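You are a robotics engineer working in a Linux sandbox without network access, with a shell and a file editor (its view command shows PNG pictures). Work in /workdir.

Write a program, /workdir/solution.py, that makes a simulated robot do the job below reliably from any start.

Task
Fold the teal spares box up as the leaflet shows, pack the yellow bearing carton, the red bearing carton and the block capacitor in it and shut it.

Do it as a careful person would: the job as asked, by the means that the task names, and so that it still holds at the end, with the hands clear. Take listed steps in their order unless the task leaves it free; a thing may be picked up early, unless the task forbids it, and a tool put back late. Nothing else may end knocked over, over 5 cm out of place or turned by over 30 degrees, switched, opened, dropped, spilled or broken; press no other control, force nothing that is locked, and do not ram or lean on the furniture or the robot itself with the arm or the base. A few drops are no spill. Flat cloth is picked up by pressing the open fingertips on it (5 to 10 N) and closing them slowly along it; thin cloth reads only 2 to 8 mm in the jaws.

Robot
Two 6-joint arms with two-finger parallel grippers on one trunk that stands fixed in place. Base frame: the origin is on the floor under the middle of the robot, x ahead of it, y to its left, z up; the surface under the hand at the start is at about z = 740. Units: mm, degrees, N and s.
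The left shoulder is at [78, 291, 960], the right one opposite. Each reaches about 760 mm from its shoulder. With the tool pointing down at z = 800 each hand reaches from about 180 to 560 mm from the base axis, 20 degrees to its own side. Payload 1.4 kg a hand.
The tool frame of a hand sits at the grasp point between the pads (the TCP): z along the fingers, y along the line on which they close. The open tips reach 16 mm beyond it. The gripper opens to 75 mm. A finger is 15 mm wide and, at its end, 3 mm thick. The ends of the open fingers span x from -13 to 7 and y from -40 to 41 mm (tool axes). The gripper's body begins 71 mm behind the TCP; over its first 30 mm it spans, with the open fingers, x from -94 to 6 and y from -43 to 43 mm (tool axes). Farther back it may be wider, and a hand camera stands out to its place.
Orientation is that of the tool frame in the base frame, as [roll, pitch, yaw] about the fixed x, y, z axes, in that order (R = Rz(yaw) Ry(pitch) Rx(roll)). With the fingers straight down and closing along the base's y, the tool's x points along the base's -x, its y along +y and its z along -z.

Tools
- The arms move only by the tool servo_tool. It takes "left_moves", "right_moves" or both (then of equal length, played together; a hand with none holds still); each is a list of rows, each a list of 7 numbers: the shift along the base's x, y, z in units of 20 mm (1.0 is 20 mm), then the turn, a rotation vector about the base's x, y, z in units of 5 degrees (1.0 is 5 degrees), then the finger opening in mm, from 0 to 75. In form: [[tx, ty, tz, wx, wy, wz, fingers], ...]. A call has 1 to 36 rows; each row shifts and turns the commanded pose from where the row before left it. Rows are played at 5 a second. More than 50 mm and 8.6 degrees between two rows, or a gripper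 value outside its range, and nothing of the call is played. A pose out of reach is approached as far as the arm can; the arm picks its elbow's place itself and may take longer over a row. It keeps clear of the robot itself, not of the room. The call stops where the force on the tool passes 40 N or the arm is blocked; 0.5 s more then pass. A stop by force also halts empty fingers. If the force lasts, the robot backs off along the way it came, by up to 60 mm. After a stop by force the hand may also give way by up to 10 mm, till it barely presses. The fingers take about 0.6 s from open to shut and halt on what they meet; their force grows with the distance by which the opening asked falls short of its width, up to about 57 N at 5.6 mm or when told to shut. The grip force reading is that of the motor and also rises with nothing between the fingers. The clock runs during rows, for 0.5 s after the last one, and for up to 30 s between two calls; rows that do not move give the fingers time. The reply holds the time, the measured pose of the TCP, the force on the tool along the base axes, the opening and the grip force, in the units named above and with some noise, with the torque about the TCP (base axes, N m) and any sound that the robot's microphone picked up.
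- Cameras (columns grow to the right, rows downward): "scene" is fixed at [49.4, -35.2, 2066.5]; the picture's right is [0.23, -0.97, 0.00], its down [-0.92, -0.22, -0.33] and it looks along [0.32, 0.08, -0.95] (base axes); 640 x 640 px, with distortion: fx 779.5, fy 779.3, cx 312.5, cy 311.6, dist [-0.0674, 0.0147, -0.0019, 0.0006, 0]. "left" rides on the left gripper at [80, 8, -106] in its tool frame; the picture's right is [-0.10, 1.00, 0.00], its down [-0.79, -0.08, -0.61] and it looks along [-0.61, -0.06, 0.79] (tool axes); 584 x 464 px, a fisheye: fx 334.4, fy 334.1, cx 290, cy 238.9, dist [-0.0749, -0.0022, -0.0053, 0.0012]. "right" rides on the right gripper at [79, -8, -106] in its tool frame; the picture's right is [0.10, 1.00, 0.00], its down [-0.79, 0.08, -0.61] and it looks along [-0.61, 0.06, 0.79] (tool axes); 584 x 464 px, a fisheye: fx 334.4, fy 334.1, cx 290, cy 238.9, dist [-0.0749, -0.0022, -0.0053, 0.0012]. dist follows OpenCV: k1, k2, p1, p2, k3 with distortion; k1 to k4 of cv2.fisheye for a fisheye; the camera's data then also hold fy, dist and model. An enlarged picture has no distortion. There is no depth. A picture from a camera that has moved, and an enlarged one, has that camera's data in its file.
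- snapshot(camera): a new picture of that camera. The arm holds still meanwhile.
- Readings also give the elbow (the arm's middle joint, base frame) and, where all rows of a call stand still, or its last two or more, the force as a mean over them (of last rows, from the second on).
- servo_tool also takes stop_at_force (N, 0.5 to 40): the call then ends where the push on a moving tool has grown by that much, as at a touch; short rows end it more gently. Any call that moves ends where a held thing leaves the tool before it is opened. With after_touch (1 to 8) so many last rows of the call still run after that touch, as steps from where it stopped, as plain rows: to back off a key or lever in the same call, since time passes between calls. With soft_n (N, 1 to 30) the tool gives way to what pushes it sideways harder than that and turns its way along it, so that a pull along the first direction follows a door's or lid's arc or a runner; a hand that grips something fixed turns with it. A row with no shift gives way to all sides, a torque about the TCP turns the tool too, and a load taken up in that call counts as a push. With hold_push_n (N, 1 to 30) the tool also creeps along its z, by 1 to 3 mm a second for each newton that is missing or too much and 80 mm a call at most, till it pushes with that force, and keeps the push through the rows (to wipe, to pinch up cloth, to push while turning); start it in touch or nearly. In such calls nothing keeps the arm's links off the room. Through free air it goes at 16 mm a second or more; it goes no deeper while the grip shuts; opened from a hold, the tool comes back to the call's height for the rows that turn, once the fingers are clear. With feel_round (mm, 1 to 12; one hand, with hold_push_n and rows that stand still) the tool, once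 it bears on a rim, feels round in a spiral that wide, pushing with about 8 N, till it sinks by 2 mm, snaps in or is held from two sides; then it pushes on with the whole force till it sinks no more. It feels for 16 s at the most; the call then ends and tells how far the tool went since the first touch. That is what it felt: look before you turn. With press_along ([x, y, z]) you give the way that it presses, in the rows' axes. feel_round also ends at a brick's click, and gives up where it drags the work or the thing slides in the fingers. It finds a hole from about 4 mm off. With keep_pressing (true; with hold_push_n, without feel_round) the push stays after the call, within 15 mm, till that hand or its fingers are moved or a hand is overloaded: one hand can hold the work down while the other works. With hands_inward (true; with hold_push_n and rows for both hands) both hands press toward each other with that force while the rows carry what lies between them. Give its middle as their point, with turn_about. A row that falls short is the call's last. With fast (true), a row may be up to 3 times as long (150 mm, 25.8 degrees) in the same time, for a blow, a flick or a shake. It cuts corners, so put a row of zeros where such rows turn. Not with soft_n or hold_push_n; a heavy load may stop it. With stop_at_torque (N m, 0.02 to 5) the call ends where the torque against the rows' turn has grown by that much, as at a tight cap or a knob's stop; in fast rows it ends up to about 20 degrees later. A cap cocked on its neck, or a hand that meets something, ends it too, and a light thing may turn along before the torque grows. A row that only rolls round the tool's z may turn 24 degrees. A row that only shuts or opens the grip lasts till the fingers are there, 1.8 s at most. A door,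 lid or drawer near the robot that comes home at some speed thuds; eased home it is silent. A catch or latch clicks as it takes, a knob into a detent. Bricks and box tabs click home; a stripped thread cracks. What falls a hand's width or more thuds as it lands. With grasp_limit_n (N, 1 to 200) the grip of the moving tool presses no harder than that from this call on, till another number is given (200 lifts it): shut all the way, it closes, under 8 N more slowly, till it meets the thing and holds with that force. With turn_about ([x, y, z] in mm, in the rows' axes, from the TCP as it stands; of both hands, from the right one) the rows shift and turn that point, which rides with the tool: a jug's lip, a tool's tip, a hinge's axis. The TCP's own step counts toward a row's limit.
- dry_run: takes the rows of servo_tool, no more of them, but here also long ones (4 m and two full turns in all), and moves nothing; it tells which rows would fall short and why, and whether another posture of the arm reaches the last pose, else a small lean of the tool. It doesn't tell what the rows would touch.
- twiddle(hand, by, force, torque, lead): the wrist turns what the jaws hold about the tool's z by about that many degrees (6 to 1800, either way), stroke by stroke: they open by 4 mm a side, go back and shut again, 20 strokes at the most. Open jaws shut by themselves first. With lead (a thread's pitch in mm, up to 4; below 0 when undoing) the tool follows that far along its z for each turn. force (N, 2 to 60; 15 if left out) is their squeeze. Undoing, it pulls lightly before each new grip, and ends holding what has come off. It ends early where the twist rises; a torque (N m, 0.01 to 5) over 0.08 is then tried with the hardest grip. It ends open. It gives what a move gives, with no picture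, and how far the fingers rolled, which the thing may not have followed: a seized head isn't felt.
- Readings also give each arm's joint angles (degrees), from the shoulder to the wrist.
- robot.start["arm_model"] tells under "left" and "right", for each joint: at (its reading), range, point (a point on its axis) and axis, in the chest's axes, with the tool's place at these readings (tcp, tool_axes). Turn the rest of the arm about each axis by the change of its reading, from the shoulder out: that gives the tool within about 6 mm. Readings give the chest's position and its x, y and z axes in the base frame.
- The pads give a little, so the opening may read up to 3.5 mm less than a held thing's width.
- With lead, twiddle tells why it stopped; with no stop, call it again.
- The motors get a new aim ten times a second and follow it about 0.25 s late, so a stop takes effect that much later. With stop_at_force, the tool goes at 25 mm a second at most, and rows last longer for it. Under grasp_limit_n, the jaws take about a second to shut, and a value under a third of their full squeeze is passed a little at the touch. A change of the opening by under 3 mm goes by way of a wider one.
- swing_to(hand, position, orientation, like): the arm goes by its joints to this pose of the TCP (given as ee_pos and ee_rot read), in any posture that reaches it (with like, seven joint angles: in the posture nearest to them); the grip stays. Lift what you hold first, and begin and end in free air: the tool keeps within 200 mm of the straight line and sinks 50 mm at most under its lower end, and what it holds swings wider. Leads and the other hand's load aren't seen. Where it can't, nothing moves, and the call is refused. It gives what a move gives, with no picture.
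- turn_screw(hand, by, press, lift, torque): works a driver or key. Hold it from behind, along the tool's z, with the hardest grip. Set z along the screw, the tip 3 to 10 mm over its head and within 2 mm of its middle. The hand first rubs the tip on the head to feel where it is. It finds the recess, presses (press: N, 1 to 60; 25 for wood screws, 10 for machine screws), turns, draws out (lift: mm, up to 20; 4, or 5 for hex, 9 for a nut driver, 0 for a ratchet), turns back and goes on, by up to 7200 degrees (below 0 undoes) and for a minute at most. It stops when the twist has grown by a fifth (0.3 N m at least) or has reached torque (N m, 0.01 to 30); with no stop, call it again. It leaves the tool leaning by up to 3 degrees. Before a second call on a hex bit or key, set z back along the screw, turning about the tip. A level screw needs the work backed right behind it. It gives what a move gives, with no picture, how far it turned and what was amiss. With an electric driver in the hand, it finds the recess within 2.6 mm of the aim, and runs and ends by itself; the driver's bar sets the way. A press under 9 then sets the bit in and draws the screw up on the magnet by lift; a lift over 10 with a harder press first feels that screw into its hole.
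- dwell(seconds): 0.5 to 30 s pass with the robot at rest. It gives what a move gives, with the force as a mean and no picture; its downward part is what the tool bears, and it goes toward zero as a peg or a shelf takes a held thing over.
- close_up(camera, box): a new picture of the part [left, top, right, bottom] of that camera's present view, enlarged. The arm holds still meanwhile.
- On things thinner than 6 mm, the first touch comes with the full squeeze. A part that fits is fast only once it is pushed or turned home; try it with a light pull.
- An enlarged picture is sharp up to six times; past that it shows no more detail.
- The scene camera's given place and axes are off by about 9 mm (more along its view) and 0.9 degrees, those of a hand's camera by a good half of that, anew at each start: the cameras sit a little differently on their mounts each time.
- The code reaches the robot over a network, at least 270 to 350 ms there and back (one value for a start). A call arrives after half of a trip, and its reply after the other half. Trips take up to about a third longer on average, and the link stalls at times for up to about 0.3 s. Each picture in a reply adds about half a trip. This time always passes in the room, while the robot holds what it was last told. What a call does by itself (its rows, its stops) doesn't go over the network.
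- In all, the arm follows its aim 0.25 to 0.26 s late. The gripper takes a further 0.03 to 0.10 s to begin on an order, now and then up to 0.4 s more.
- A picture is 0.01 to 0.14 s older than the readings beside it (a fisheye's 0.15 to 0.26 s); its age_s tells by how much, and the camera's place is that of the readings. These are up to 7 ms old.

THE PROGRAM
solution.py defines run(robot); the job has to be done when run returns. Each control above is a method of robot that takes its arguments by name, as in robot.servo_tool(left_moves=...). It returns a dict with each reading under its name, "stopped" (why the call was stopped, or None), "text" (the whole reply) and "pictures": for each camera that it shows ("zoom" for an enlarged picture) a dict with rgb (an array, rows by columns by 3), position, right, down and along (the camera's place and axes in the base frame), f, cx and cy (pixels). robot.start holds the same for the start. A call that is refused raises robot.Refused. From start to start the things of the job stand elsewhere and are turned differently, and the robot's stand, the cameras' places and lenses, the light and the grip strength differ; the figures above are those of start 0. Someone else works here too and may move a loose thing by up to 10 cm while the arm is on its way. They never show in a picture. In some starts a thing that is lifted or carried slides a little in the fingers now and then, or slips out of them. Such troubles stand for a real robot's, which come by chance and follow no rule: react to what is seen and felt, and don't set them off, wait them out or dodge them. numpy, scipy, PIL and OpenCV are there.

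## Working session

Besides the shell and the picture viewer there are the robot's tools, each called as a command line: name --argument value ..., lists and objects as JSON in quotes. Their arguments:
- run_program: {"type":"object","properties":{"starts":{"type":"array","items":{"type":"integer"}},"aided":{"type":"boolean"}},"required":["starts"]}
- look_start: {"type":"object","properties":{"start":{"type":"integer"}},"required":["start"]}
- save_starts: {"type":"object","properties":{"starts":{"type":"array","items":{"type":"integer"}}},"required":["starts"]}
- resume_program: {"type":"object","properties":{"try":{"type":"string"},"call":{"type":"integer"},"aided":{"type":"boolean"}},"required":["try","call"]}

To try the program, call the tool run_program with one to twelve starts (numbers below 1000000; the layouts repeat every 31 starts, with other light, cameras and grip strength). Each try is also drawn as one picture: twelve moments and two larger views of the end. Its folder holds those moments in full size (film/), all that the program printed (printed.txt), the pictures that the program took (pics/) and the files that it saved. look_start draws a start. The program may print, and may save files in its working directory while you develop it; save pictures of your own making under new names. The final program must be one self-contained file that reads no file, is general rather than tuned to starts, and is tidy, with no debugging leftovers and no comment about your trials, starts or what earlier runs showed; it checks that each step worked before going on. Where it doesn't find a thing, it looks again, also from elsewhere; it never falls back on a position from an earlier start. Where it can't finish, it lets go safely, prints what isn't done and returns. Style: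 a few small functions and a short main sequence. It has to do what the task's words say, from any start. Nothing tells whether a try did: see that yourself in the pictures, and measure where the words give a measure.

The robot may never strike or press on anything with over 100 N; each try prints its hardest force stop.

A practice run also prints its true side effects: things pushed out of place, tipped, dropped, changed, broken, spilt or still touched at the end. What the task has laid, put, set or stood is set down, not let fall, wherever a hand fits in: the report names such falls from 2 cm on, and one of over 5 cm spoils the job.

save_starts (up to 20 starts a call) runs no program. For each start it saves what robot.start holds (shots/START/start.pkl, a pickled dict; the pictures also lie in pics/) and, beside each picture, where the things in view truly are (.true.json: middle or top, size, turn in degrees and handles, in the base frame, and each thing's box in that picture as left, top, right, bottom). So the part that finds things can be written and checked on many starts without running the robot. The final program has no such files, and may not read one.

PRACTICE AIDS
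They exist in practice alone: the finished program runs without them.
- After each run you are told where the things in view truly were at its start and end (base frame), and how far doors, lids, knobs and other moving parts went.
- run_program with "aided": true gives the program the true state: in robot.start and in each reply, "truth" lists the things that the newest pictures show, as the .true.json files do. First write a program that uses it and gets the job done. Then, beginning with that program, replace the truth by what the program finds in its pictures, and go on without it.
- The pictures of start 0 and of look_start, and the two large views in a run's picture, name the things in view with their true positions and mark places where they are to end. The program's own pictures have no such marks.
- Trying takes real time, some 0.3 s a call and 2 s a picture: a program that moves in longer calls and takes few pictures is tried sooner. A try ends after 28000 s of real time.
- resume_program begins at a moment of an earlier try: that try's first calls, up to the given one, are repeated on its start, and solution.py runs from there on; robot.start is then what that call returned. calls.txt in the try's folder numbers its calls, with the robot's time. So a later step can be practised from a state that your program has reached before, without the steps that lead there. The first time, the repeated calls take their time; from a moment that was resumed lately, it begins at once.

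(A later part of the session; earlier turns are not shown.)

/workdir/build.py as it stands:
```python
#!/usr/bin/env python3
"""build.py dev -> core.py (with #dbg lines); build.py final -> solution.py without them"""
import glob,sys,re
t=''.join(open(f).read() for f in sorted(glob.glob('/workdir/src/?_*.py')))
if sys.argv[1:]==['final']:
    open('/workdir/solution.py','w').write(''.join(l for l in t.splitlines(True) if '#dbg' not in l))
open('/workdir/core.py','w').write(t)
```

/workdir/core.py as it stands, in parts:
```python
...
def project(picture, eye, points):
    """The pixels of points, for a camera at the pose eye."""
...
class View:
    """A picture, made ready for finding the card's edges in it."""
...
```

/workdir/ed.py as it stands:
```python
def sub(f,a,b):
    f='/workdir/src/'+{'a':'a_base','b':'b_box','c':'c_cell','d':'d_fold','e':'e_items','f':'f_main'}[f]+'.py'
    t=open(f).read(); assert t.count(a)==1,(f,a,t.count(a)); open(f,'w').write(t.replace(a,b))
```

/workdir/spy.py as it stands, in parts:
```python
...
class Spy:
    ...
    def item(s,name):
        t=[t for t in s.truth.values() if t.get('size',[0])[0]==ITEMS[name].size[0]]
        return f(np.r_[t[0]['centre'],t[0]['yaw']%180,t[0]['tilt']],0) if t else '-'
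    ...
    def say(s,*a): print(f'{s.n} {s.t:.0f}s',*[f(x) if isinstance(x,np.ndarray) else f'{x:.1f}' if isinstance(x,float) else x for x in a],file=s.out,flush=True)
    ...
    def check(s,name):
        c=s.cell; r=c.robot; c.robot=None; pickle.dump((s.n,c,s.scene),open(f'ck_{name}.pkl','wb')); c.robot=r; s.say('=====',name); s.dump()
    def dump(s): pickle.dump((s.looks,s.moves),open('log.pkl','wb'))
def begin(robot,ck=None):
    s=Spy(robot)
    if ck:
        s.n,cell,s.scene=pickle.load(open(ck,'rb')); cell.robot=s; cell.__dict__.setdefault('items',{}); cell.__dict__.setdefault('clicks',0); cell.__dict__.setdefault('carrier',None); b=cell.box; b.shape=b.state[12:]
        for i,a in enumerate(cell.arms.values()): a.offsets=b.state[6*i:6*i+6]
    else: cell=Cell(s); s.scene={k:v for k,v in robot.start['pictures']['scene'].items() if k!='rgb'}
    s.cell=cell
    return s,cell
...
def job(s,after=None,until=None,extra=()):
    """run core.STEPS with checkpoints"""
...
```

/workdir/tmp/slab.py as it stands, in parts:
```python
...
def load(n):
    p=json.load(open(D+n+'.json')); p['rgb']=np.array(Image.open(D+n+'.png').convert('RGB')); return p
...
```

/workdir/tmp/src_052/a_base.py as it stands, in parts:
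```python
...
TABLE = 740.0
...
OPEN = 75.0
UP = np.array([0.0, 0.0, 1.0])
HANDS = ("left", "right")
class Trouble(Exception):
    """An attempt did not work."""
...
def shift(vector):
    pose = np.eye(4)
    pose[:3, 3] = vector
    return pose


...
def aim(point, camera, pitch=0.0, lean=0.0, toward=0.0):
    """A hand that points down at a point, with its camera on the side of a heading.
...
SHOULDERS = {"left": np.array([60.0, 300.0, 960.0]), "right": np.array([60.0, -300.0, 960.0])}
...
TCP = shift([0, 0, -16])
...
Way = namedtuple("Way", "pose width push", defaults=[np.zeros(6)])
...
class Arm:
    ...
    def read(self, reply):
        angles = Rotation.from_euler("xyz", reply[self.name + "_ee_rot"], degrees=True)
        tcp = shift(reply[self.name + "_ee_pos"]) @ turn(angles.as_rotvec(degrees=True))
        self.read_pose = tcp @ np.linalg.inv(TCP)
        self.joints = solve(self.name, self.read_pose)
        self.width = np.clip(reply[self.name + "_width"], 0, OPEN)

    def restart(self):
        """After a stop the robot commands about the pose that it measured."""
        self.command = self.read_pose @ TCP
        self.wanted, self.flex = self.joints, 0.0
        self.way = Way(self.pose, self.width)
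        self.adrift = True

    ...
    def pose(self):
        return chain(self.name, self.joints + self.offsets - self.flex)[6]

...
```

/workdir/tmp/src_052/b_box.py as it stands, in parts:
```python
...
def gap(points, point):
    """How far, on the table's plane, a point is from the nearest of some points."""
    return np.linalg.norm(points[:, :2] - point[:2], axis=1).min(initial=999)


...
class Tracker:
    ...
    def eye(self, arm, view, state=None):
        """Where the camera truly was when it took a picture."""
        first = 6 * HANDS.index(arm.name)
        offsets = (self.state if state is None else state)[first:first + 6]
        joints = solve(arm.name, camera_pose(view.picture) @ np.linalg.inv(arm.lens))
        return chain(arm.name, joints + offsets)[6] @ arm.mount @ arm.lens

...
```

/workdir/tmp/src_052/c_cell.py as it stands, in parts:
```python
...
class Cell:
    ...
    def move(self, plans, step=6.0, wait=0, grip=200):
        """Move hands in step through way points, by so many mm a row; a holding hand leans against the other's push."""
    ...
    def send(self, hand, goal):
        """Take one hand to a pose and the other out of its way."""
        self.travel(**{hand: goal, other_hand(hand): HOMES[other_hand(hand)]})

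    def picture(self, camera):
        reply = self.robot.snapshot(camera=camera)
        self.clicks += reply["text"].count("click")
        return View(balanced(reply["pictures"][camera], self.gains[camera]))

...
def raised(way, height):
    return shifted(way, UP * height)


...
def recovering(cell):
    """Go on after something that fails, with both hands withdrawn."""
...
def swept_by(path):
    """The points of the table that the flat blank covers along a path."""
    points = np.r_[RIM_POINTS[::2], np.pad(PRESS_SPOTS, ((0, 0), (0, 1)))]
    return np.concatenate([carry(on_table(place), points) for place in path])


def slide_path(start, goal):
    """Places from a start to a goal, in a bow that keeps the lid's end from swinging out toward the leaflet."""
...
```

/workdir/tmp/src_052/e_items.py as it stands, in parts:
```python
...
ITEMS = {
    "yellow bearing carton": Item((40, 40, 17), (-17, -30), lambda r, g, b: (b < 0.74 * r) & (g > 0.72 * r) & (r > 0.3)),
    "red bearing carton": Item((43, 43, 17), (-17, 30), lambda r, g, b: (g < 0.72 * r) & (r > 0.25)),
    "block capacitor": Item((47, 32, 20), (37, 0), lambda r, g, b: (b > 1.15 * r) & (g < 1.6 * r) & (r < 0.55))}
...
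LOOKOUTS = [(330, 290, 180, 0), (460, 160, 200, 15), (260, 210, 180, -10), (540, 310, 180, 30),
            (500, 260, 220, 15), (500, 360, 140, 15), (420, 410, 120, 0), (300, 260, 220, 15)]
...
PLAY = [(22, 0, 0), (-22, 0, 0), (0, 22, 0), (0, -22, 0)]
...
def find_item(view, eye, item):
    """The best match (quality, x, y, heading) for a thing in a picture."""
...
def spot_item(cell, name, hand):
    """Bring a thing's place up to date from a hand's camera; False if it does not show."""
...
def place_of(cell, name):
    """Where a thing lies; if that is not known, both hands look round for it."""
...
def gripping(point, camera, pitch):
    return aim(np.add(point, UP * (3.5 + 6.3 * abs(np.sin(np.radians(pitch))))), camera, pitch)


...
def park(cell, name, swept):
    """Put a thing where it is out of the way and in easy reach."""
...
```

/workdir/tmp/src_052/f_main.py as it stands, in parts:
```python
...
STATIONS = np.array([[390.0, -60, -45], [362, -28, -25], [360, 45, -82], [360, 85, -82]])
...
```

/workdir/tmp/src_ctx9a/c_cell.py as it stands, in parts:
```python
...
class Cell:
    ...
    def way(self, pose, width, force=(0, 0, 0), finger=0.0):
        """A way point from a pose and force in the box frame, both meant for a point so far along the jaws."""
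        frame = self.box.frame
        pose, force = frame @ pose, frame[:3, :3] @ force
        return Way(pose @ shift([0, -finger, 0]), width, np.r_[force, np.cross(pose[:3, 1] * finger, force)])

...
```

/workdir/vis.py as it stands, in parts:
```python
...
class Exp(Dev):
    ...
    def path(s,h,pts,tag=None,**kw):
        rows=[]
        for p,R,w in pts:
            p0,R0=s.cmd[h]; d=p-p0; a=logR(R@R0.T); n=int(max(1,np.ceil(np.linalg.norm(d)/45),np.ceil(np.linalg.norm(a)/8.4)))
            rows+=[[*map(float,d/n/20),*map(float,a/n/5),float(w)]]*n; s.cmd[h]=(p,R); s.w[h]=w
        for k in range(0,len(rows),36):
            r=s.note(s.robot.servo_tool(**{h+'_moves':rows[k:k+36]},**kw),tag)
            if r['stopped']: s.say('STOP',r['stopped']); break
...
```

```bash
cd /workdir; cat spy.py; cat dev_res.py | head -30; cat sh.py
```

```text
"""dev harness: logs, checkpoints"""
import sys,os,re,pickle,time,copy; sys.path.insert(0,'/workdir')
import numpy as np
from core import *
import core
np.set_printoptions(precision=1,suppress=True,linewidth=220)
def start_no(): return int(re.search(r'start(\d+)',os.getcwd()).group(1))
def short(n): return ''.join(w[0] for w in n.split()) if ' ' in n else n
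def f(a,p=1): return '['+' '.join(f'{x:.{p}f}' for x in a)+']'
class Spy:
    def __init__(s,robot,n=0):
        s.r=robot; s.variant=0; s.leaf=[]; s.start=robot.start; s.n=n; s.out=open('out.txt','w'); s.last=robot.start; s.looks=[]; s.moves=[]; s.truth={}; s.t=0; s.cell=None; s.Refused=robot.Refused; s.note(robot.start)
    def __getattr__(s,k):
        fn=getattr(s.r,k)
        def call(**kw):
            r=fn(**kw); s.n+=1; s.last=r; s.t=r.get('time',s.t)
            s.note(r)
            return r
        return call
    def note(s,r):
        for t in r.get('truth',[]): s.truth[t['name']+str(t.get('size',[''])[0] if 'carton' in t['name'] else '')]=t
        t=s.truth.get('box leaflet')
        if t and (not s.leaf or s.leaf[-1][1:]!=(*t['centre'][:2],t['yaw'])): s.leaf.append((s.n,*t['centre'][:2],t['yaw']))
    def item(s,name):
        t=[t for t in s.truth.values() if t.get('size',[0])[0]==ITEMS[name].size[0]]
        return f(np.r_[t[0]['centre'],t[0]['yaw']%180,t[0]['tilt']],0) if t else '-'
    def ang(s):
        o=''
        for t in s.last.get('truth',[]):
            if t['name']=='teal spares box': o=f"box({t['centre'][0]:.0f},{t['centre'][1]:.0f},{t['centre'][2]-741:.0f},{wrap(t['yaw']+90):.0f},t{t['tilt']}) "+o
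            if 'now' in t and abs(t['now'])>1.5: o+=f"{short(t['name'][16:])}={t['now']:.0f} "
        return o
    def say(s,*a): print(f'{s.n} {s.t:.0f}s',*[f(x) if isinstance(x,np.ndarray) else f'{x:.1f}' if isinstance(x,float) else x for x in a],file=s.out,flush=True)
    def played(s,cell,routes,done):
        o=''; B=np.linalg.inv(cell.box.frame)
        for h in routes:
            a=cell.arms[h]; p=(B@a.pose)[:3,3]; o+=f" {h[0]}{f(p,0)}"+(f" e{f(p-(B@a.way.pose)[:3,3],0)}" if done else '')+f" w{a.width:.0f}"+(f" F{f(B[:3,:3]@a.way.push[:3],0)}" if a.way.push.any() else '')
            if done: s.moves.append((s.n,h,a.joints,a.wanted,a.slack.copy(),0,a.way.push,a.adrift,s.last[h+'_ft_force']))
        snd=[l for l in s.last['text'].splitlines() if re.search('sound|click|thud|short|heard|snap|micro',l,re.I)]
        s.say('  .'+o,s.ang(),(s.last['stopped'] or '')[:150],' '.join(snd)[:200])
    def looking(s,cell,hand,view):
        a=cell.arms[hand]; s.looks.append(dict(n=s.n,hand=hand,state=cell.box.state.copy(),cover=cell.box.cover.copy(),mount=a.mount,lens=a.lens,truth=copy.deepcopy(s.truth),likely=list(cell.box.guesses),pic={k:(cv2.imencode('.png',v)[1] if k=='rgb' else v) for k,v in view.picture.items()}))
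    def looked(s,cell,hand):
        b=cell.box; s.looks[-1]['after']=b.state.copy(); s.say('look',hand[0],b.last[0],b.last[1],str(b.last[2]).replace(',',''),f(b.shape[:3]),'off',f(cell.arms[hand].offsets),' '.join(f'{short(n)}={b.angle(n):.0f}' for n in NAMES[1:] if abs(b.angle(n))>2))
    def film(s,r=190,p=(0,0,20)):
        sc=s.scene; q=carry(s.cell.box.frame,p); c=project(sc,camera_pose(sc),q); k=r*sc['f']/np.linalg.norm(q-sc['position'])
        s.close_up(camera='scene',box=[int(x) for x in np.clip([c[0]-k,c[1]-k,c[0]+k,c[1]+k],0,639)]); s.say('film')
    def check(s,name):
        c=s.cell; r=c.robot; c.robot=None; pickle.dump((s.n,c,s.scene),open(f'ck_{name}.pkl','wb')); c.robot=r; s.say('=====',name); s.dump()
    def dump(s): pickle.dump((s.looks,s.moves),open('log.pkl','wb'))
def begin(robot,ck=None):
    s=Spy(robot)
    if ck:
        s.n,cell,s.scene=pickle.load(open(ck,'rb')); cell.robot=s; cell.__dict__.setdefault('items',{}); cell.__dict__.setdefault('clicks',0); cell.__dict__.setdefault('carrier',None); b=cell.box; b.shape=b.state[12:]
        for i,a in enumerate(cell.arms.values()): a.offsets=b.state[6*i:6*i+6]
    else: cell=Cell(s); s.scene={k:v for k,v in robot.start['pictures']['scene'].items() if k!='rgb'}
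    s.cell=cell
    return s,cell
def steps(s,seq,after=None,tries=1):
    import traceback
    names=[n for n,_ in seq]; bad=0
    for n,fn in seq[names.index(after)+1 if after else 0:]:
        try: fn()
        except Trouble as e:
            s.say('TROUBLE',e); bad+=1
            try: s.film(); withdraw(s.cell)
            except Trouble as e: s.say('TROUBLE2',e); break
            if bad>tries: break
        except Exception: s.say('EXC',traceback.format_exc()[-700:]); break
        s.check(n)
    s.dump()
def job(s,after=None,until=None,extra=()):
    """run core.STEPS with checkpoints"""
    import traceback
    seq=[(n.replace(' ','_').split('_bearing')[0],fn,n) for _,fn,n in STEPS]; names=[q[0] for q in seq]
    for key,fn,n in seq[names.index(after)+1 if after else 0:names.index(until)+1 if until else None]:
        s.cell.box.guesses+=likely_angles(n)
        try: fn(s.cell,n)
        except (Trouble,Stuck) as e: s.say('GAVE UP',key,e); break
        except Exception: s.say('EXC',traceback.format_exc()[-900:]); break
        s.check(key)
    else: s.say('ALL DONE')
    if not until:
        s.say('leaflet',*s.leaf)
        with recovering(s.cell): withdraw(s.cell); s.cell.travel(**HOMES)
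    s.dump()
import sys; sys.path.insert(0,'/workdir')
from spy import *
def run(robot):
    s,c=begin(robot,f'/workdir/runs/042_start{start_no()}/ck_block_capacitor.pkl')
    for n,a in zip(STRIP,(89,85,94)): c.box.expect_angle(n,a,2)
    real=core.tuck_flap; k=[0]
    def failing(back,front,ajar):
        k[0]+=1
        if k[0]==1:
            back.move([back.finger(0,on_lid(90,72,70,-3),30,0,(-1,-3))],wait=10)
            raise Trouble('induced')
        real(back,front,ajar)
    core.tuck_flap=failing
    job(s,after='block_capacitor')
#!/usr/bin/env python3
"""sh.py run_start from [to] [-l]: compact view of out.txt"""
import sys,re
L=open(f'runs/{sys.argv[1]}/out.txt').read().splitlines(); a=[x for x in sys.argv[2:] if x[0]!='-']
def at(k): 
    if k.isdigit(): return next((i for i,l in enumerate(L) if l.split()[:1] and l.split()[0].isdigit() and int(l.split()[0])>=int(k)),len(L))
    return next((i for i,l in enumerate(L) if l.endswith('===== '+k)),len(L))
i=at(a[0]) if a else 0; j=at(a[1])+1 if len(a)>1 else len(L); prev={}; out=[]
for l in L[i:j]:
    if re.search(r'look [lr]  |film',l) and '-l' not in sys.argv: continue
    if l.startswith(' '):
        continue
    if 'sweep' in l and out: out[-1]+=' S'+'/'.join(l.split()[3:]); continue
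    l=re.sub(r' \d+s +\.?','',l,count=1); l=l.replace('-0 ','0 ').replace('-0]','0]').replace(' w0','')
    if 'look' not in l:
        def same(m):
            k,v=m.group(1),m.group(2)
            if prev.get(k)==v: return ''
            prev[k]=v; return m.group(0)
        l=re.sub(r' (\w+)=(-?\d+)',same,l); l=re.sub(r' (box)(\(.*?\))',same,l)
        l=re.sub(r' ([lr])(\[[^]]*\] e\[[^]]*\])',same,l)
    out.append(re.sub(' +',' ',l)[:230])
print('\n'.join(out))
```

```bash
cd /workdir; python3 - <<'E'
from ed import sub
sub('e','np.arange(150, 850, 1.5)','np.arange(60, 850, 1.5)')
sub('e','''LOOKOUTS = [(330, 290, 180, 0), (460, 160, 200, 15), (260, 210, 180, -10), (540, 310, 180, 30),
            (500, 260, 220, 15), (500, 360, 140, 15), (420, 410, 120, 0), (300, 260, 220, 15)]''',
'''LOOKOUTS = [(330, 290, 180, 0), (460, 160, 200, 15), (260, 210, 180, -10), (540, 310, 180, 30), (500, 260, 220, 15), (500, 360, 140, 15),
            (420, 410, 120, 0), (300, 260, 220, 15), (300, 340, 90, 0), (290, 150, 55, 0), (290, -40, 40, -5)]''')
sub('e','ELBOW_ROOM = 40\n','ELBOW_ROOM = 40\nCHEST = 190  # nearer than this, the robot\'s chest overhangs a thing\n')
sub('e','''    del cell.items[name]
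    place_of(cell, name)

''','''    del cell.items[name]
    place_of(cell, name)
    cell.send(hand, Way(shift(UP * 62) @ grip, OPEN))

''')
sub('e','''    return 540 - gap(np.array(list(SHOULDERS.values())), point)
''','''    return min(540 - gap(np.array(list(SHOULDERS.values())), point), point[0] - CHEST)


def draw_out(cell, name):
    """Reach in under the robot's chest with a slanting hand and pull a thing out, then look where it has got to."""
    x, y, _ = cell.items.pop(name)
    hand = HANDS[int(y < 0)]
    inside, outside = (Way(gripping((far, y, TABLE + 2), 180, -35), OPEN) for far in (x + 8, CHEST + 50))
    cell.send(hand, raised(outside, 62))
    with suppress(Trouble):
        cell.move({hand: [outside, inside]})
    cell.move({hand: [cell.arms[hand].way._replace(width=0)]}, wait=5, grip=30)
    with suppress(Trouble):
        cell.move({hand: [raised(outside, 3)._replace(width=0)]}, grip=30)
    cell.move({hand: [outside] * 4 + [raised(outside, 62)]}, step=12)
    if place_of(cell, name)[0] < CHEST:
        raise Trouble(f"the {name} lies out of reach")
''')
sub('e','''    """Put a thing where it is out of the way and in easy reach."""
    drops = []
''','''    """Put a thing where it is out of the way and in easy reach."""
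    if place_of(cell, name)[0] < CHEST:
        draw_out(cell, name)
    drops = []
''')
E
./build.py; cat > solution.py <<'E'
import sys; sys.path.insert(0,'/workdir')
from spy import *
def run(robot):
    s,c=begin(robot); job(s,until='box')
    n="yellow bearing carton"
    places=STATIONS[:3]
    legs = [slide_path(*leg)[::2] for leg in zip([c.box.place, *places], places)]
    swept = swept_by(np.concatenate(legs + [places + play for play in PLAY]))
    for k in ITEMS: place_of(c,k)
    for i in range(2):
        with recovering(c): park(c,n,swept)
        s.check(f'p{i}')
        with recovering(c): place_of(c,n)
        s.check(f'q{i}')
        if n not in c.items: break
E
```

```text
(no output)
```

run_program --starts '[164]' --aided true

```text
start 164: the program ran to its end; ended at 117 s after 65 calls; force stops 0; side effects: none; picture: runs/053_start164/film.png
truly, at the start (base frame, mm): teal spares box middle [306.0, -44.0, 741.0], turned -174.0 degrees; bearing carton middle [220.0, 192.0, 748.0], turned -89.0 degrees; teal spares box inside top [306.0, -45.0, 743.0], turned -174.0 degrees; bearing carton middle [538.0, 162.0, 748.0], turned 14.0 degrees; block capacitor middle [430.0, -473.0, 750.0], turned 19.0 degrees; teal spares box front wall middle [296.0, 52.0, 741.0], turned to -0.0 degrees (shut 90.0, open 0.0); teal spares box wall top middle [293.0, 79.0, 741.0], turned to -0.0 degrees (shut 90.0, open 0.0); teal spares box inner wall middle [290.0, 106.0, 741.0], turned to 0.0 degrees (shut 90.0, open 0.0); teal spares box right front ear middle [196.0, 43.0, 741.0], turned to -0.0 degrees (shut 90.0, open 0.0); teal spares box lid middle [325.0, -229.0, 741.0], turned to 0.0 degrees (shut 90.0, open 0.0); teal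 spares box back wall middle [316.0, -139.0, 741.0], turned to -0.0 degrees (shut 90.0, open 0.0); teal spares box right side middle [206.0, -54.0, 741.0], turned to -0.0 degrees (shut 90.0, open 0.0); teal spares box left lid wing middle [415.0, -223.0, 741.0], turned to 0.0 degrees (shut 90.0, open 0.0); teal spares box left front ear middle [396.0, 64.0, 741.0], turned to -0.0 degrees (shut 90.0, open 0.0); teal spares box left back ear middle [416.0, -128.0, 741.0], turned to 0.0 degrees (shut 90.0, open 0.0); teal spares box right lid wing middle [236.0, -241.0, 741.0], turned to 0.0 degrees (shut 90.0, open 0.0)
truly, at the end (base frame, mm): teal spares box middle [306.0, -44.0, 741.0], turned -174.0 degrees; bearing carton middle [302.0, 321.0, 748.0], turned -85.0 degrees; teal spares box inside top [306.0, -45.0, 743.0], turned -174.0 degrees; bearing carton middle [538.0, 162.0, 748.0], turned 14.0 degrees; block capacitor middle [430.0, -473.0, 750.0], turned 19.0 degrees; teal spares box lid flap middle [334.0, -314.0, 741.0], turned to 0.0 degrees (shut 90.0, open 0.0); teal spares box lid middle [325.0, -229.0, 741.0], turned to 0.0 degrees (shut 90.0, open 0.0); teal spares box right lid wing middle [236.0, -241.0, 741.0], turned to 0.0 degrees (shut 90.0, open 0.0); teal spares box left lid wing middle [415.0, -223.0, 741.0], turned to 0.0 degrees (shut 90.0, open 0.0); teal spares box back wall middle [316.0, -139.0, 741.0], turned to -0.0 degrees (shut 90.0, open 0.0); teal spares box inner wall middle [290.0, 106.0, 741.0], turned to 0.0 degrees (shut 90.0, open 0.0); teal spares box right back ear middle [216.0, -149.0, 741.0], turned to 0.0 degrees (shut 90.0, open 0.0); teal spares box left back ear middle [416.0, -128.0, 741.0], turned to 0.0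 degrees (shut 90.0, open 0.0); teal spares box wall top middle [293.0, 79.0, 741.0], turned to -0.0 degrees (shut 90.0, open 0.0); teal spares box front wall middle [296.0, 52.0, 741.0], turned to -0.0 degrees (shut 90.0, open 0.0); teal spares box left front ear middle [396.0, 64.0, 741.0], turned to -0.0 degrees (shut 90.0, open 0.0)
truly, parts that move: teal spares box front wall turns from 90 (shut) to 0 (open) degrees: -0 at the start, -0 to -0 on the way, -0 at the end; teal spares box wall top turns from 90 (shut) to 0 (open) degrees: -0 at the start, -0 to -0 on the way, -0 at the end; teal spares box inner wall turns from 90 (shut) to 0 (open) degrees: 0 at the start, 0 to 0 on the way, 0 at the end; teal spares box right front ear turns from 90 (shut) to 0 (open) degrees: -0 at the start, -0 to -0 on the way, -0 at the end; teal spares box lid turns from 90 (shut) to 0 (open) degrees: 0 at the start, 0 to 0 on the way, 0 at the end; teal spares box back wall turns from 90 (shut) to 0 (open) degrees: -0 at the start, -0 to -0 on the way, -0 at the end; teal spares box right side turns from 90 (shut) to 0 (open) degrees: -0 at the start, -0 to -0 on the way, -0 at the end; teal spares box left lid wing turns from 90 (shut) to 0 (open) degrees: 0 at the start, 0 to 0 on the way, 0 at the end
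```

```bash
cd /workdir; cat > solution.py <<'E'
import sys; sys.path.insert(0,'/workdir')
from spy import *
def run(robot):
    s,c=begin(robot,'/workdir/runs/053_start164/ck_box.pkl')
    for a in c.arms.values(): a.read(robot.start); a.restart()
    n="yellow bearing carton"
    c.items={"red bearing carton":np.array([538,162,14.]),"block capacitor":np.array([430,-473,19.])}
    places=STATIONS[:3]
    legs = [slide_path(*leg)[::2] for leg in zip([c.box.place, *places], places)]
    swept = swept_by(np.concatenate(legs + [places + play for play in PLAY]))
    views=[]
    for x, y, camera, pitch in LOOKOUTS[6:7]+LOOKOUTS[8:]:
        for hand, sign in zip(HANDS, (1, -1)):
            with recovering(c):
                c.send(hand, Way(aim((x, sign * y, TABLE + 160), sign * camera, pitch), OPEN))
                v=c.picture(hand); eye=c.box.eye(c.arms[hand],v); views.append((v.picture,eye))
                q=find_item(v,eye,ITEMS[n]); s.say('view',hand,x,y,np.array(q),s.item(n))
                if q[0]>.7: c.items[n]=np.array(q[1:])
    pickle.dump(views,open('views.pkl','wb'))
    if n not in c.items:
        t=[t for t in s.truth.values() if t.get('size',[0])[0]==40]
        c.items[n]=np.r_[t[0]['centre'][:2],0] if t else np.array([128,186,0.])
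    with recovering(c): park(c,n,swept)
    s.check('p')
E
```

```text
(no output)
```

resume_program --try "052_start164" --call 52 --aided true

```text
start 164: the program ran to its end; ended at 266 s after 73 calls; force stops 0; side effects: none; picture: runs/054_start164/film.png
truly, at the start (base frame, mm): teal spares box middle [306.0, -44.0, 741.0], turned -174.0 degrees; bearing carton middle [220.0, 192.0, 748.0], turned -89.0 degrees; teal spares box inside top [306.0, -45.0, 743.0], turned -174.0 degrees; bearing carton middle [538.0, 162.0, 748.0], turned 14.0 degrees; block capacitor middle [430.0, -473.0, 750.0], turned 19.0 degrees; teal spares box front wall middle [296.0, 52.0, 741.0], turned to -0.0 degrees (shut 90.0, open 0.0); teal spares box wall top middle [293.0, 79.0, 741.0], turned to -0.0 degrees (shut 90.0, open 0.0); teal spares box inner wall middle [290.0, 106.0, 741.0], turned to 0.0 degrees (shut 90.0, open 0.0); teal spares box right front ear middle [196.0, 43.0, 741.0], turned to -0.0 degrees (shut 90.0, open 0.0); teal spares box lid middle [325.0, -229.0, 741.0], turned to 0.0 degrees (shut 90.0, open 0.0); teal spares box back wall middle [316.0, -139.0, 741.0], turned to -0.0 degrees (shut 90.0, open 0.0); teal spares box right side middle [206.0, -54.0, 741.0], turned to -0.0 degrees (shut 90.0, open 0.0); teal spares box left lid wing middle [415.0, -223.0, 741.0], turned to 0.0 degrees (shut 90.0, open 0.0); teal spares box left front ear middle [396.0, 64.0, 741.0], turned to -0.0 degrees (shut 90.0, open 0.0); teal spares box left back ear middle [416.0, -128.0, 741.0], turned to 0.0 degrees (shut 90.0, open 0.0); teal spares box right lid wing middle [236.0, -241.0, 741.0], turned to 0.0 degrees (shut 90.0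, open 0.0)
truly, at the end (base frame, mm): teal spares box middle [306.0, -44.0, 741.0], turned -174.0 degrees; bearing carton middle [129.0, 150.0, 748.0], turned -103.0 degrees; teal spares box inside top [306.0, -45.0, 743.0], turned -174.0 degrees; bearing carton middle [538.0, 162.0, 748.0], turned 14.0 degrees; block capacitor middle [430.0, -473.0, 750.0], turned 19.0 degrees; teal spares box front wall middle [296.0, 52.0, 742.0], turned to 0.0 degrees (shut 90.0, open 0.0); teal spares box wall top middle [293.0, 79.0, 742.0], turned to -0.0 degrees (shut 90.0, open 0.0); teal spares box inner wall middle [290.0, 106.0, 742.0], turned to -0.0 degrees (shut 90.0, open 0.0); teal spares box right front ear middle [196.0, 43.0, 742.0], turned to 0.0 degrees (shut 90.0, open 0.0); teal spares box right side middle [206.0, -54.0, 742.0], turned to 0.0 degrees (shut 90.0, open 0.0); teal spares box left front ear middle [396.0, 64.0, 742.0], turned to -0.0 degrees (shut 90.0, open 0.0); teal spares box left side middle [406.0, -33.0, 741.0], turned to -0.0 degrees (shut 90.0, open 0.0); teal spares box back wall middle [316.0, -139.0, 741.0], turned to 0.0 degrees (shut 90.0, open 0.0); teal spares box right back ear middle [216.0, -149.0, 742.0], turned to 0.0 degrees (shut 90.0, open 0.0); teal spares box left back ear middle [416.0, -128.0, 742.0], turned to 0.0 degrees (shut 90.0, open 0.0); teal spares box lid middle [325.0, -229.0, 742.0], turned to 0.0 degrees (shut 90.0, open 0.0)
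truly, parts that move: teal spares box front wall turns from 90 (shut) to 0 (open) degrees: -0 at the start, -0 to -0 on the way, 0 at the end; teal spares box wall top turns from 90 (shut) to 0 (open) degrees: -0 at the start, -0 to -0 on the way, -0 at the end; teal spares box inner wall turns from 90 (shut) to 0 (open) degrees: 0 at the start, 0 to 0 on the way, -0 at the end; teal spares box right front ear turns from 90 (shut) to 0 (open) degrees: -0 at the start, -0 to -0 on the way, 0 at the end; teal spares box lid turns from 90 (shut) to 0 (open) degrees: 0 at the start, 0 to 0 on the way, 0 at the end; teal spares box back wall turns from 90 (shut) to 0 (open) degrees: -0 at the start, -0 to -0 on the way, 0 at the end; teal spares box right side turns from 90 (shut) to 0 (open) degrees: -0 at the start, -0 to -0 on the way, 0 at the end; teal spares box left lid wing turns from 90 (shut) to 0 (open) degrees: 0 at the start, 0 to 0 on the way, 0 at the end
```

```bash
cd /workdir; ls -d runs/054*; ./sh.py 054_start164 | cut -c1-200 | head -70
```

```text
runs/054_start164
16 l[-429 168 161] e[0 0 1] w75 r[249 -27 144] e[0 0 -1] w75 box(306,-44,0,-84,t0) 
17view left 420 410 [0.7 152.1 165.3 66.0] [129 150 748 77 0]
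18 r[382 45 160] e[0 0 0] w75 l[-324 62 144] e[0 0 -1] w75 
19view right 420 410 [0.0 0.0 0.0 0.0] [129 150 748 77 0]
20 l[-379 38 160] e[-1 -1 0] w75 r[250 -25 143] e[0 1 -2] w75 
21view left 300 340 [0.0 0.0 0.0 0.0] [129 150 748 77 0]
22 r[294 -64 160] e[0 0 0] w75 l[-323 64 144] e[0 3 -1] w75 
23view right 300 340 [0.0 0.0 0.0 0.0] [129 150 748 77 0]
24 l[-194 1 158] e[-2 1 -2] w75 r[249 -24 145] e[0 3 0] w75 
25view left 290 150 [0.0 0.0 0.0 0.0] [129 150 748 77 0]
26 r[105 -46 159] e[0 -2 -1] w75 l[-325 64 143] e[-1 3 -2] w75 
27view right 290 150 [0.0 0.0 0.0 0.0] [129 150 748 77 0]
28 l[-4 -26 160] e[0 2 0] w75 r[250 -25 145] e[0 1 0] w75 
29view left 290 -40 [0.0 0.0 0.0 0.0] [129 150 748 77 0]
30 l[-324 64 144] e[0 3 -1] w75 
31 r[-83 -16 162] e[0 0 2] w75 
32view right 290 -40 [0.0 0.0 0.0 0.0] [129 150 748 77 0]
33 l[-214 -45 70] e[0 1 -1] w75 r[249 -25 146] e[0 1 1] w75 
34 l[-228 -123 9] e[-1 2 0] w75 
35 l[-226 -125 9] e[0 0 0] 
36 l[-213 -44 12] e[1 3 -1] 
37 l[-215 -42 71] e[-1 4 0] w75 
38spot yellow bearing carton left 0 [0.0 0.0 0.0] [129 150 748 77 0]
39spot yellow bearing carton right 0 [0.0 0.0 0.0] [129 150 748 77 0]
40 l[-322 64 158] e[2 2 -2] w75 r[250 -25 146] e[0 1 1] w75 
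41spot yellow bearing carton left 0 [0.0 0.0 0.0] [129 150 748 77 0]
42 r[249 -26 159] e[0 0 -1] w75 l[-323 64 145] e[1 2 0] w75 
43spot yellow bearing carton right 0 [0.0 0.0 0.0] [129 150 748 77 0]
44 l[-174 173 159] e[2 3 -1] w75 r[250 -26 144] e[0 1 -1] w75 
45spot yellow bearing carton left 0 [0.0 0.0 0.0] [129 150 748 77 0]
46 r[140 122 162] e[-1 0 2] w75 l[-325 63 144] e[-1 1 -1] w75 
47spot yellow bearing carton right 0 [0.0 0.0 0.0] [129 150 748 77 0]
48 l[-255 -20 159] e[0 -1 -1] w75 r[248 -27 147] e[-1 -1 2] w75 
49spot yellow bearing carton left 0 [0.0 0.0 0.0] [129 150 748 77 0]
50 r[160 -84 163] e[0 0 3] w75 l[-324 64 142] e[-1 2 -3] w75 
51spot yellow bearing carton right 0 [0.0 0.0 0.0] [129 150 748 77 0]
52 l[-313 275 159] e[-1 3 -1] w75 r[249 -26 147] e[0 0 2] w75 
53spot yellow bearing carton left 0 [0.0 0.0 0.0] [129 150 748 77 0]
54 r[300 180 161] e[0 2 1] w75 l[-325 62 143] e[-2 0 -2] w75 
55spot yellow bearing carton right 0 [0.0 0.0 0.0] [129 150 748 77 0]
56 l[-267 227 160] e[2 2 0] w75 r[249 -26 146] e[-1 0 1] w75 
57spot yellow bearing carton left 0 [0.0 0.0 0.0] [129 150 748 77 0]
58 r[249 146 160] e[3 0 0] w75 l[-322 63 145] e[2 1 0] w75 
59spot yellow bearing carton right 0 [0.0 0.0 0.0] [129 150 748 77 0]
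60 l[-368 241 160] e[-1 1 0] w75 r[249 -25 145] e[0 1 0] w75 
61spot yellow bearing carton left 0 [0.0 0.0 0.0] [129 150 748 77 0]
62 r[343 130 163] e[-1 -1 3] w75 l[-323 64 143] e[1 2 -2] w75 
63spot yellow bearing carton right 0 [0.0 0.0 0.0] [129 150 748 77 0]
64 l[-429 171 159] e[0 3 -1] w75 r[247 -25 145] e[-2 2 0] w75 
65spot yellow bearing carton left 0 [0.0 0.0 0.0] [129 150 748 77 0]
66 r[381 44 160] e[-1 -1 0] w75 l[-324 64 144] e[0 2 -1] w75 
67spot yellow bearing carton right 0 [0.0 0.0 0.0] [129 150 748 77 0]
68 l[-298 31 159] e[1 3 -1] w75 r[251 -26 145] e[1 0 0] w75 
69spot yellow bearing carton left 0 [0.0 0.0 0.0] [129 150 748 77 0]
70 r[216 -51 160] e[1 1 0] w75 l[-324 64 143] e[0 2 -2] w75 
71spot yellow bearing carton right 0 [0.0 0.0 0.0] [129 150 748 77 0]
72 l[-376 41 159] e[2 2 -1] w75 r[250 -26 145] e[0 0 0] w75 
73spot yellow bearing carton left 0 [0.0 0.0 0.0] [129 150 748 77 0]
74 r[293 -65 160] e[-1 -1 0] w75 l[-323 65 144] e[1 3 -1] w75 
75spot yellow bearing carton right 0 [0.0 0.0 0.0] [129 150 748 77 0]
76 l[-192 2 158] e[0 2 -2] w75 r[250 -25 146] e[0 2 1] w75 
77spot yellow bearing carton left 0 [0.0 0.0 0.0] [129 150 748 77 0]
78 r[106 -47 161] e[1 -2 1] w75 l[-321 65 143] e[2 3 -2] w75 
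79spot yellow bearing carton right 0 [0.0 0.0 0.0] [129 150 748 77 0]
80 l[-1 -25 159] e[3 2 -1] w75 r[249 -25 146] e[0 1 1] w75 
81spot yellow bearing carton left 0 [0.0 0.0 0.0] [129 150 748 77 0]
82 l[-325 64 143] e[-1 2 -2] w75 
83 r[-82 -16 161] e[1 0 1] w75 
84spot yellow bearing carton right 0 [0.0 0.0 0.0] [129 150 748 77 0]
84TROUBLE the yellow bearing carton was not found (130, 0.2, [7])
```

```bash
cd /workdir; cat > tmp/v.py <<'E'
import sys,pickle; sys.path.insert(0,'/workdir')
from core import *
V=pickle.load(open('/workdir/runs/054_start164/views.pkl','rb'))
rows=[]
for k in (0,2,4,7):
    p,eye=V[k]; px=project(p,eye,np.array([129,150,750.])).astype(int); v=View(p)
    im=p['rgb'].copy()
    crop=cv2.getRectSubPix(im,(100,100),(float(px[0]),float(px[1])))
    crop=cv2.resize(np.clip(crop*1.8,0,255).astype('u1'),(400,400),interpolation=cv2.INTER_CUBIC)
    print(k,px,eye[:3,3].round(),v.table,im[np.clip(px[1],0,463),np.clip(px[0],0,583)])
    rows.append(np.vstack([cv2.resize(im,(400,318)),crop]))
cv2.imwrite('/workdir/tmp/a.png',np.hstack(rows)[...,::-1])
E
python3 tmp/v.py
```

```text
0 [ 16 226] [ 394.  469. 1008.] [120. 103.  77.] [24 23 19]
2 [161 286] [ 306.  404. 1008.] [109.  92.  68.] [29 29 26]
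4 [164 215] [ 333.  199. 1006.] [103.  88.  65.] [18 17 17]
7 [288 300] [ 348.    2. 1031.] [102.  86.  65.] [19 19 18]
```

View /workdir/tmp/a.png

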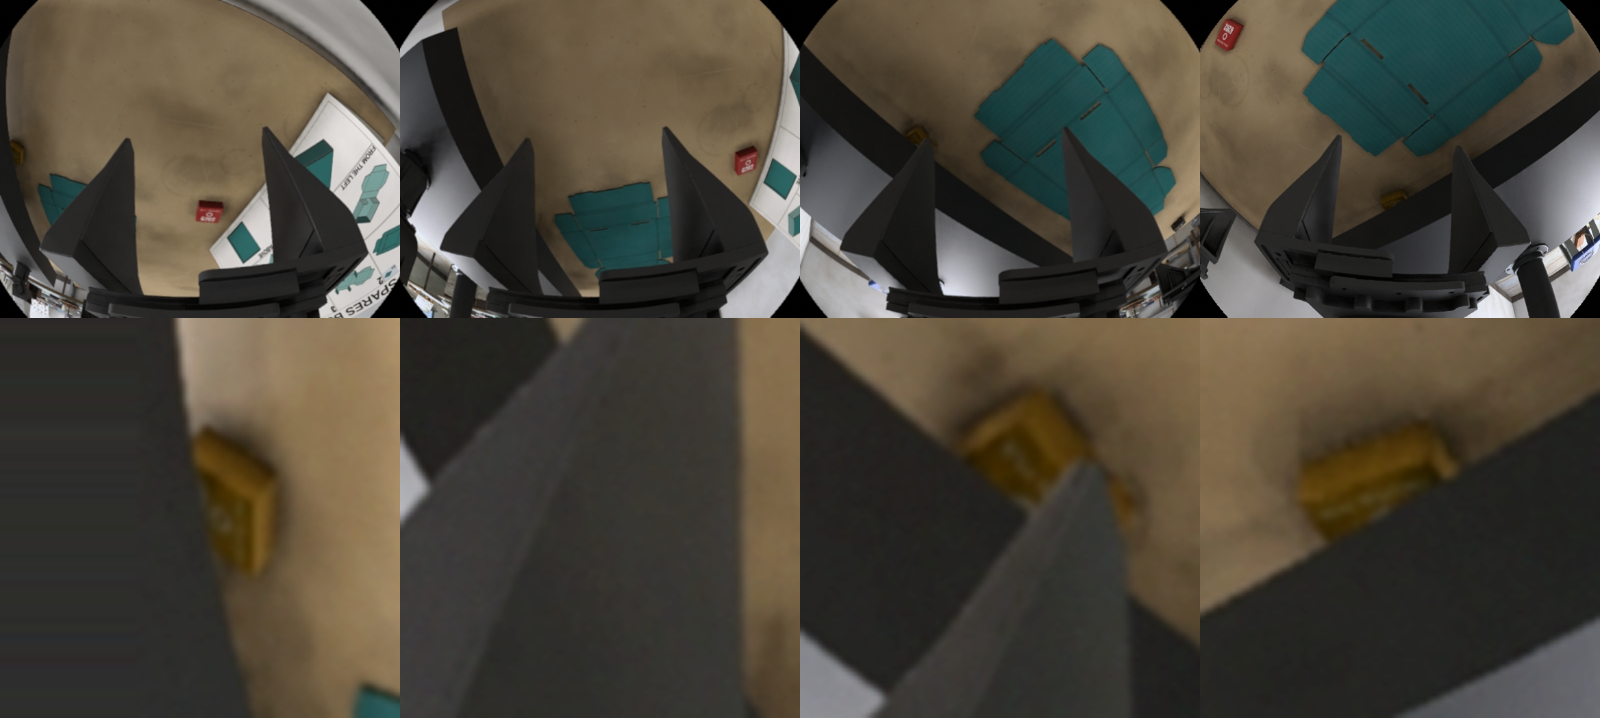

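```bash
cd /workdir; cat > solution.py <<'E'
import sys; sys.path.insert(0,'/workdir')
from spy import *
def run(robot):
    s,c=begin(robot,'/workdir/runs/053_start164/ck_box.pkl')
    for a in c.arms.values(): a.read(robot.start); a.restart()
    n="yellow bearing carton"; views=[]
    for hand,x,y,z,camera,pitch in [('left',380,300,100,65,35),('left',340,150,100,50,35),('right',340,-40,100,-50,35),('right',340,60,100,-35,30)]:
        with recovering(c):
            c.send(hand, Way(aim((x, y, TABLE + z), camera, pitch), OPEN))
            v=c.picture(hand); eye=c.box.eye(c.arms[hand],v); views.append((v.picture,eye))
            q=find_item(v,eye,ITEMS[n]); s.say('view',hand,x,y,np.array(q)*[100,1,1,1],s.item(n))
    pickle.dump(views,open('views.pkl','wb'))
    arm=c.arms['left']
    for pitch,h in ((-35,0),(-42,4)):
        P=lambda x:Way(gripping((x,150,TABLE+h),180,pitch),OPEN)
        c.send('left',raised(P(200),62))
        c.move({'left':[P(200),P(170)]})
        r=s.dry_run(left_moves=[[-0.1,0,0,0,0,0,75]]*25); s.say(pitch,(arm.command@np.linalg.inv(TCP))[:3,3],arm.pose[:3,3],r['text'][:300].replace('\n',' '))
    with suppress(Trouble): c.move({'left':[P(132)]},step=3)
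    c.move({'left':[arm.way._replace(width=0)]},wait=5,grip=30)
    with recovering(c):
        c.move({'left':[raised(P(215),3)._replace(width=0)]},grip=30)
        c.move({'left':[P(215)]*4+[raised(P(215),62)]},step=12)
        spot_item(c,n,'left')
E
```

```text
(no output)
```

resume_program --try "052_start164" --call 52 --aided true

```text
start 164: the program crashed; ended at 131 s after 17 calls; force stops 0; side effects: none; picture: runs/055_start164/film.png
truly, at the start (base frame, mm): teal spares box middle [306.0, -44.0, 741.0], turned -174.0 degrees; bearing carton middle [220.0, 192.0, 748.0], turned -89.0 degrees; teal spares box inside top [306.0, -45.0, 743.0], turned -174.0 degrees; bearing carton middle [538.0, 162.0, 748.0], turned 14.0 degrees; block capacitor middle [430.0, -473.0, 750.0], turned 19.0 degrees; teal spares box front wall middle [296.0, 52.0, 741.0], turned to -0.0 degrees (shut 90.0, open 0.0); teal spares box wall top middle [293.0, 79.0, 741.0], turned to -0.0 degrees (shut 90.0, open 0.0); teal spares box inner wall middle [290.0, 106.0, 741.0], turned to 0.0 degrees (shut 90.0, open 0.0); teal spares box right front ear middle [196.0, 43.0, 741.0], turned to -0.0 degrees (shut 90.0, open 0.0); teal spares box lid middle [325.0, -229.0, 741.0], turned to 0.0 degrees (shut 90.0, open 0.0); teal spares box back wall middle [316.0, -139.0, 741.0], turned to -0.0 degrees (shut 90.0, open 0.0); teal spares box right side middle [206.0, -54.0, 741.0], turned to -0.0 degrees (shut 90.0, open 0.0); teal spares box left lid wing middle [415.0, -223.0, 741.0], turned to 0.0 degrees (shut 90.0, open 0.0); teal spares box left front ear middle [396.0, 64.0, 741.0], turned to -0.0 degrees (shut 90.0, open 0.0); teal spares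 box left back ear middle [416.0, -128.0, 741.0], turned to 0.0 degrees (shut 90.0, open 0.0); teal spares box right lid wing middle [236.0, -241.0, 741.0], turned to 0.0 degrees (shut 90.0, open 0.0)
truly, at the end (base frame, mm): teal spares box middle [306.0, -44.0, 741.0], turned -174.0 degrees; bearing carton middle [129.0, 150.0, 748.0], turned -103.0 degrees; teal spares box inside top [306.0, -45.0, 743.0], turned -174.0 degrees; bearing carton middle [538.0, 162.0, 748.0], turned 14.0 degrees; block capacitor middle [430.0, -473.0, 750.0], turned 19.0 degrees; teal spares box right front ear middle [196.0, 43.0, 741.0], turned to -0.0 degrees (shut 90.0, open 0.0); teal spares box inner wall middle [290.0, 106.0, 741.0], turned to 0.0 degrees (shut 90.0, open 0.0); teal spares box wall top middle [293.0, 79.0, 741.0], turned to -0.0 degrees (shut 90.0, open 0.0); teal spares box front wall middle [296.0, 52.0, 741.0], turned to -0.0 degrees (shut 90.0, open 0.0); teal spares box lid flap middle [334.0, -314.0, 741.0], turned to 0.0 degrees (shut 90.0, open 0.0); teal spares box lid middle [325.0, -229.0, 741.0], turned to 0.0 degrees (shut 90.0, open 0.0); teal spares box right lid wing middle [236.0, -241.0, 741.0], turned to 0.0 degrees (shut 90.0, open 0.0); teal spares box left lid wing middle [415.0, -223.0, 741.0], turned to 0.0 degrees (shut 90.0, open 0.0); teal spares box right side middle [206.0, -54.0, 741.0], turned to -0.0 degrees (shut 90.0, open 0.0); teal spares box back wall middle [316.0, -139.0, 741.0], turned to -0.0 degrees (shut 90.0, open 0.0); teal spares box right back ear middle [216.0, -149.0, 741.0], turned to 0.0 degrees (shut 90.0, open 0.0)
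truly, parts that move: teal spares box front wall turns from 90 (shut) to 0 (open) degrees: -0 at the start, -0 to -0 on the way, -0 at the end; teal spares box wall top turns from 90 (shut) to 0 (open) degrees: -0 at the start, -0 to -0 on the way, -0 at the end; teal spares box inner wall turns from 90 (shut) to 0 (open) degrees: 0 at the start, 0 to 0 on the way, 0 at the end; teal spares box right front ear turns from 90 (shut) to 0 (open) degrees: -0 at the start, -0 to -0 on the way, -0 at the end; teal spares box lid turns from 90 (shut) to 0 (open) degrees: 0 at the start, 0 to 0 on the way, 0 at the end; teal spares box back wall turns from 90 (shut) to 0 (open) degrees: -0 at the start, -0 to -0 on the way, -0 at the end; teal spares box right side turns from 90 (shut) to 0 (open) degrees: -0 at the start, -0 to -0 on the way, -0 at the end; teal spares box left lid wing turns from 90 (shut) to 0 (open) degrees: 0 at the start, 0 to 0 on the way, 0 at the end
Traceback (most recent call last):
  File "solution.py", line 16, in run
    c.send('left',raised(P(200),62))
    ~~~~~~^^^^^^^^^^^^^^^^^^^^^^^^^^
  File "/workdir/core.py", line 786, in send
    self.travel(**{hand: goal, other_hand(hand): HOMES[other_hand(hand)]})
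    ~~~~~~~~~~~^^^^^^^^^^^^^^^^^^^^^^^^^^^^^^^^^^^^^^^^^^^^^^^^^^^^^^^^^^^
  File "/workdir/core.py", line 782, in travel
    self.play({hand: ways + ways[-1:] for hand, ways in routes.items()})
    ~~~~~~~~~^^^^^^^^^^^^^^^^^^^^^^^^^^^^^^^^^^^^^^^^^^^^^^^^^^^^^^^^^^^
  File "/workdir/core.py", line 733, in play
    raise Trouble("a hand could not get where it should")
core.Trouble: a hand could not get where it should
```

```bash
cd /workdir; cut -c1-330 runs/055_start164/out.txt | head -50; sed -i 's/054_/055_/; s/(0,2,4,7)/range(len(V))/' tmp/v.py; python3 tmp/v.py
```

```text
16 99s   . l[-322 96 102] e[4 -17 2] w75 r[249 -27 143] e[0 -1 -2] w75 box(306,-44,0,-84,t0)   left hand out of reach, approached as far as the arm can: row 19 (row 19: joint 6 at its end (1 is at the shoulder); short by 7.0 mm and 5.0 degrees)
16 99s : [205.9, 313.5, 1190.8]
left hand out of reach, approached as far as the arm can: row 19 (row 19: joint 6 at its end (1 is at the shoulder); short by 7.0 mm and 5.0 degrees)
right_ee_pos: [318.7, -29
16 99s TROUBLE a hand could not get where it should (130, 0.2, [7])
17 99s film
18 101s   . l[-322 96 102] e[0 0 -0] w75 r[249 -27 141] e[-0 -0 -2] w75 box(306,-44,0,-84,t0)   
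21 106s   . l[-182 48 99] e[2 -2 -1] w75 r[250 -26 145] e[1 0 -0] w75 box(306,-44,0,-84,t0)   
22 106s view left 340 150 [89.1 136.2 150.9 171.0] [129 150 748 77 0]
23 114s   . r[5 20 100] e[1 -2 0] w75 l[-324 61 145] e[-0 -0 -0] w75 box(306,-44,0,-84,t0)   
24 114s view right 340 -40 [0.0 0.0 0.0 0.0] [129 150 748 77 0]
25 117s   . r[-94 36 100] e[1 -0 0] w75 l[-324 61 145] e[-0 -0 -0] w75 box(306,-44,0,-84,t0)   
26 117s view right 340 60 [0.0 0.0 0.0 0.0] [129 150 748 77 0]
27 125s   . l[-205 -89 69] e[-0 -1 0] w75 r[249 -28 146] e[0 -1 1] w75 box(306,-44,0,-84,t0)   
28 129s   . l[-211 -118 8] e[-1 -0 0] w75 box(306,-44,0,-84,t0)   
29 129s -35 [164.4 143.5 749.8] [169.7 151.4 747.6] every row is in reach
30 131s   . l[-211 -119 35] e[-6 -30 -39] w75 r[249 -28 146] e[-0 -2 1] w75 box(306,-44,0,-84,t0)   left hand out of reach, approached as far as the arm can: row 2 (row 2: the arm would meet the robot's body; short by 11.0 mm and 0.0 degrees)
30 131s : [212.4, 200.5, 1167.7]
left hand out of reach, approached as far as the arm can: row 2 (row 2: the arm would meet the robot's body; short by 11.0 mm and 0.0 degrees)
right_ee_pos: [317.9, -290.4, 90
0 [127 188] [417. 230. 890.] [138. 120.  92.] [52 39 11]
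1 [305 229] [ 432. -141.  894.] [108.  92.  70.] [33 27 13]
2 [315 233] [452. -10. 906.] [114.  98.  74.] [34 26 10]
```

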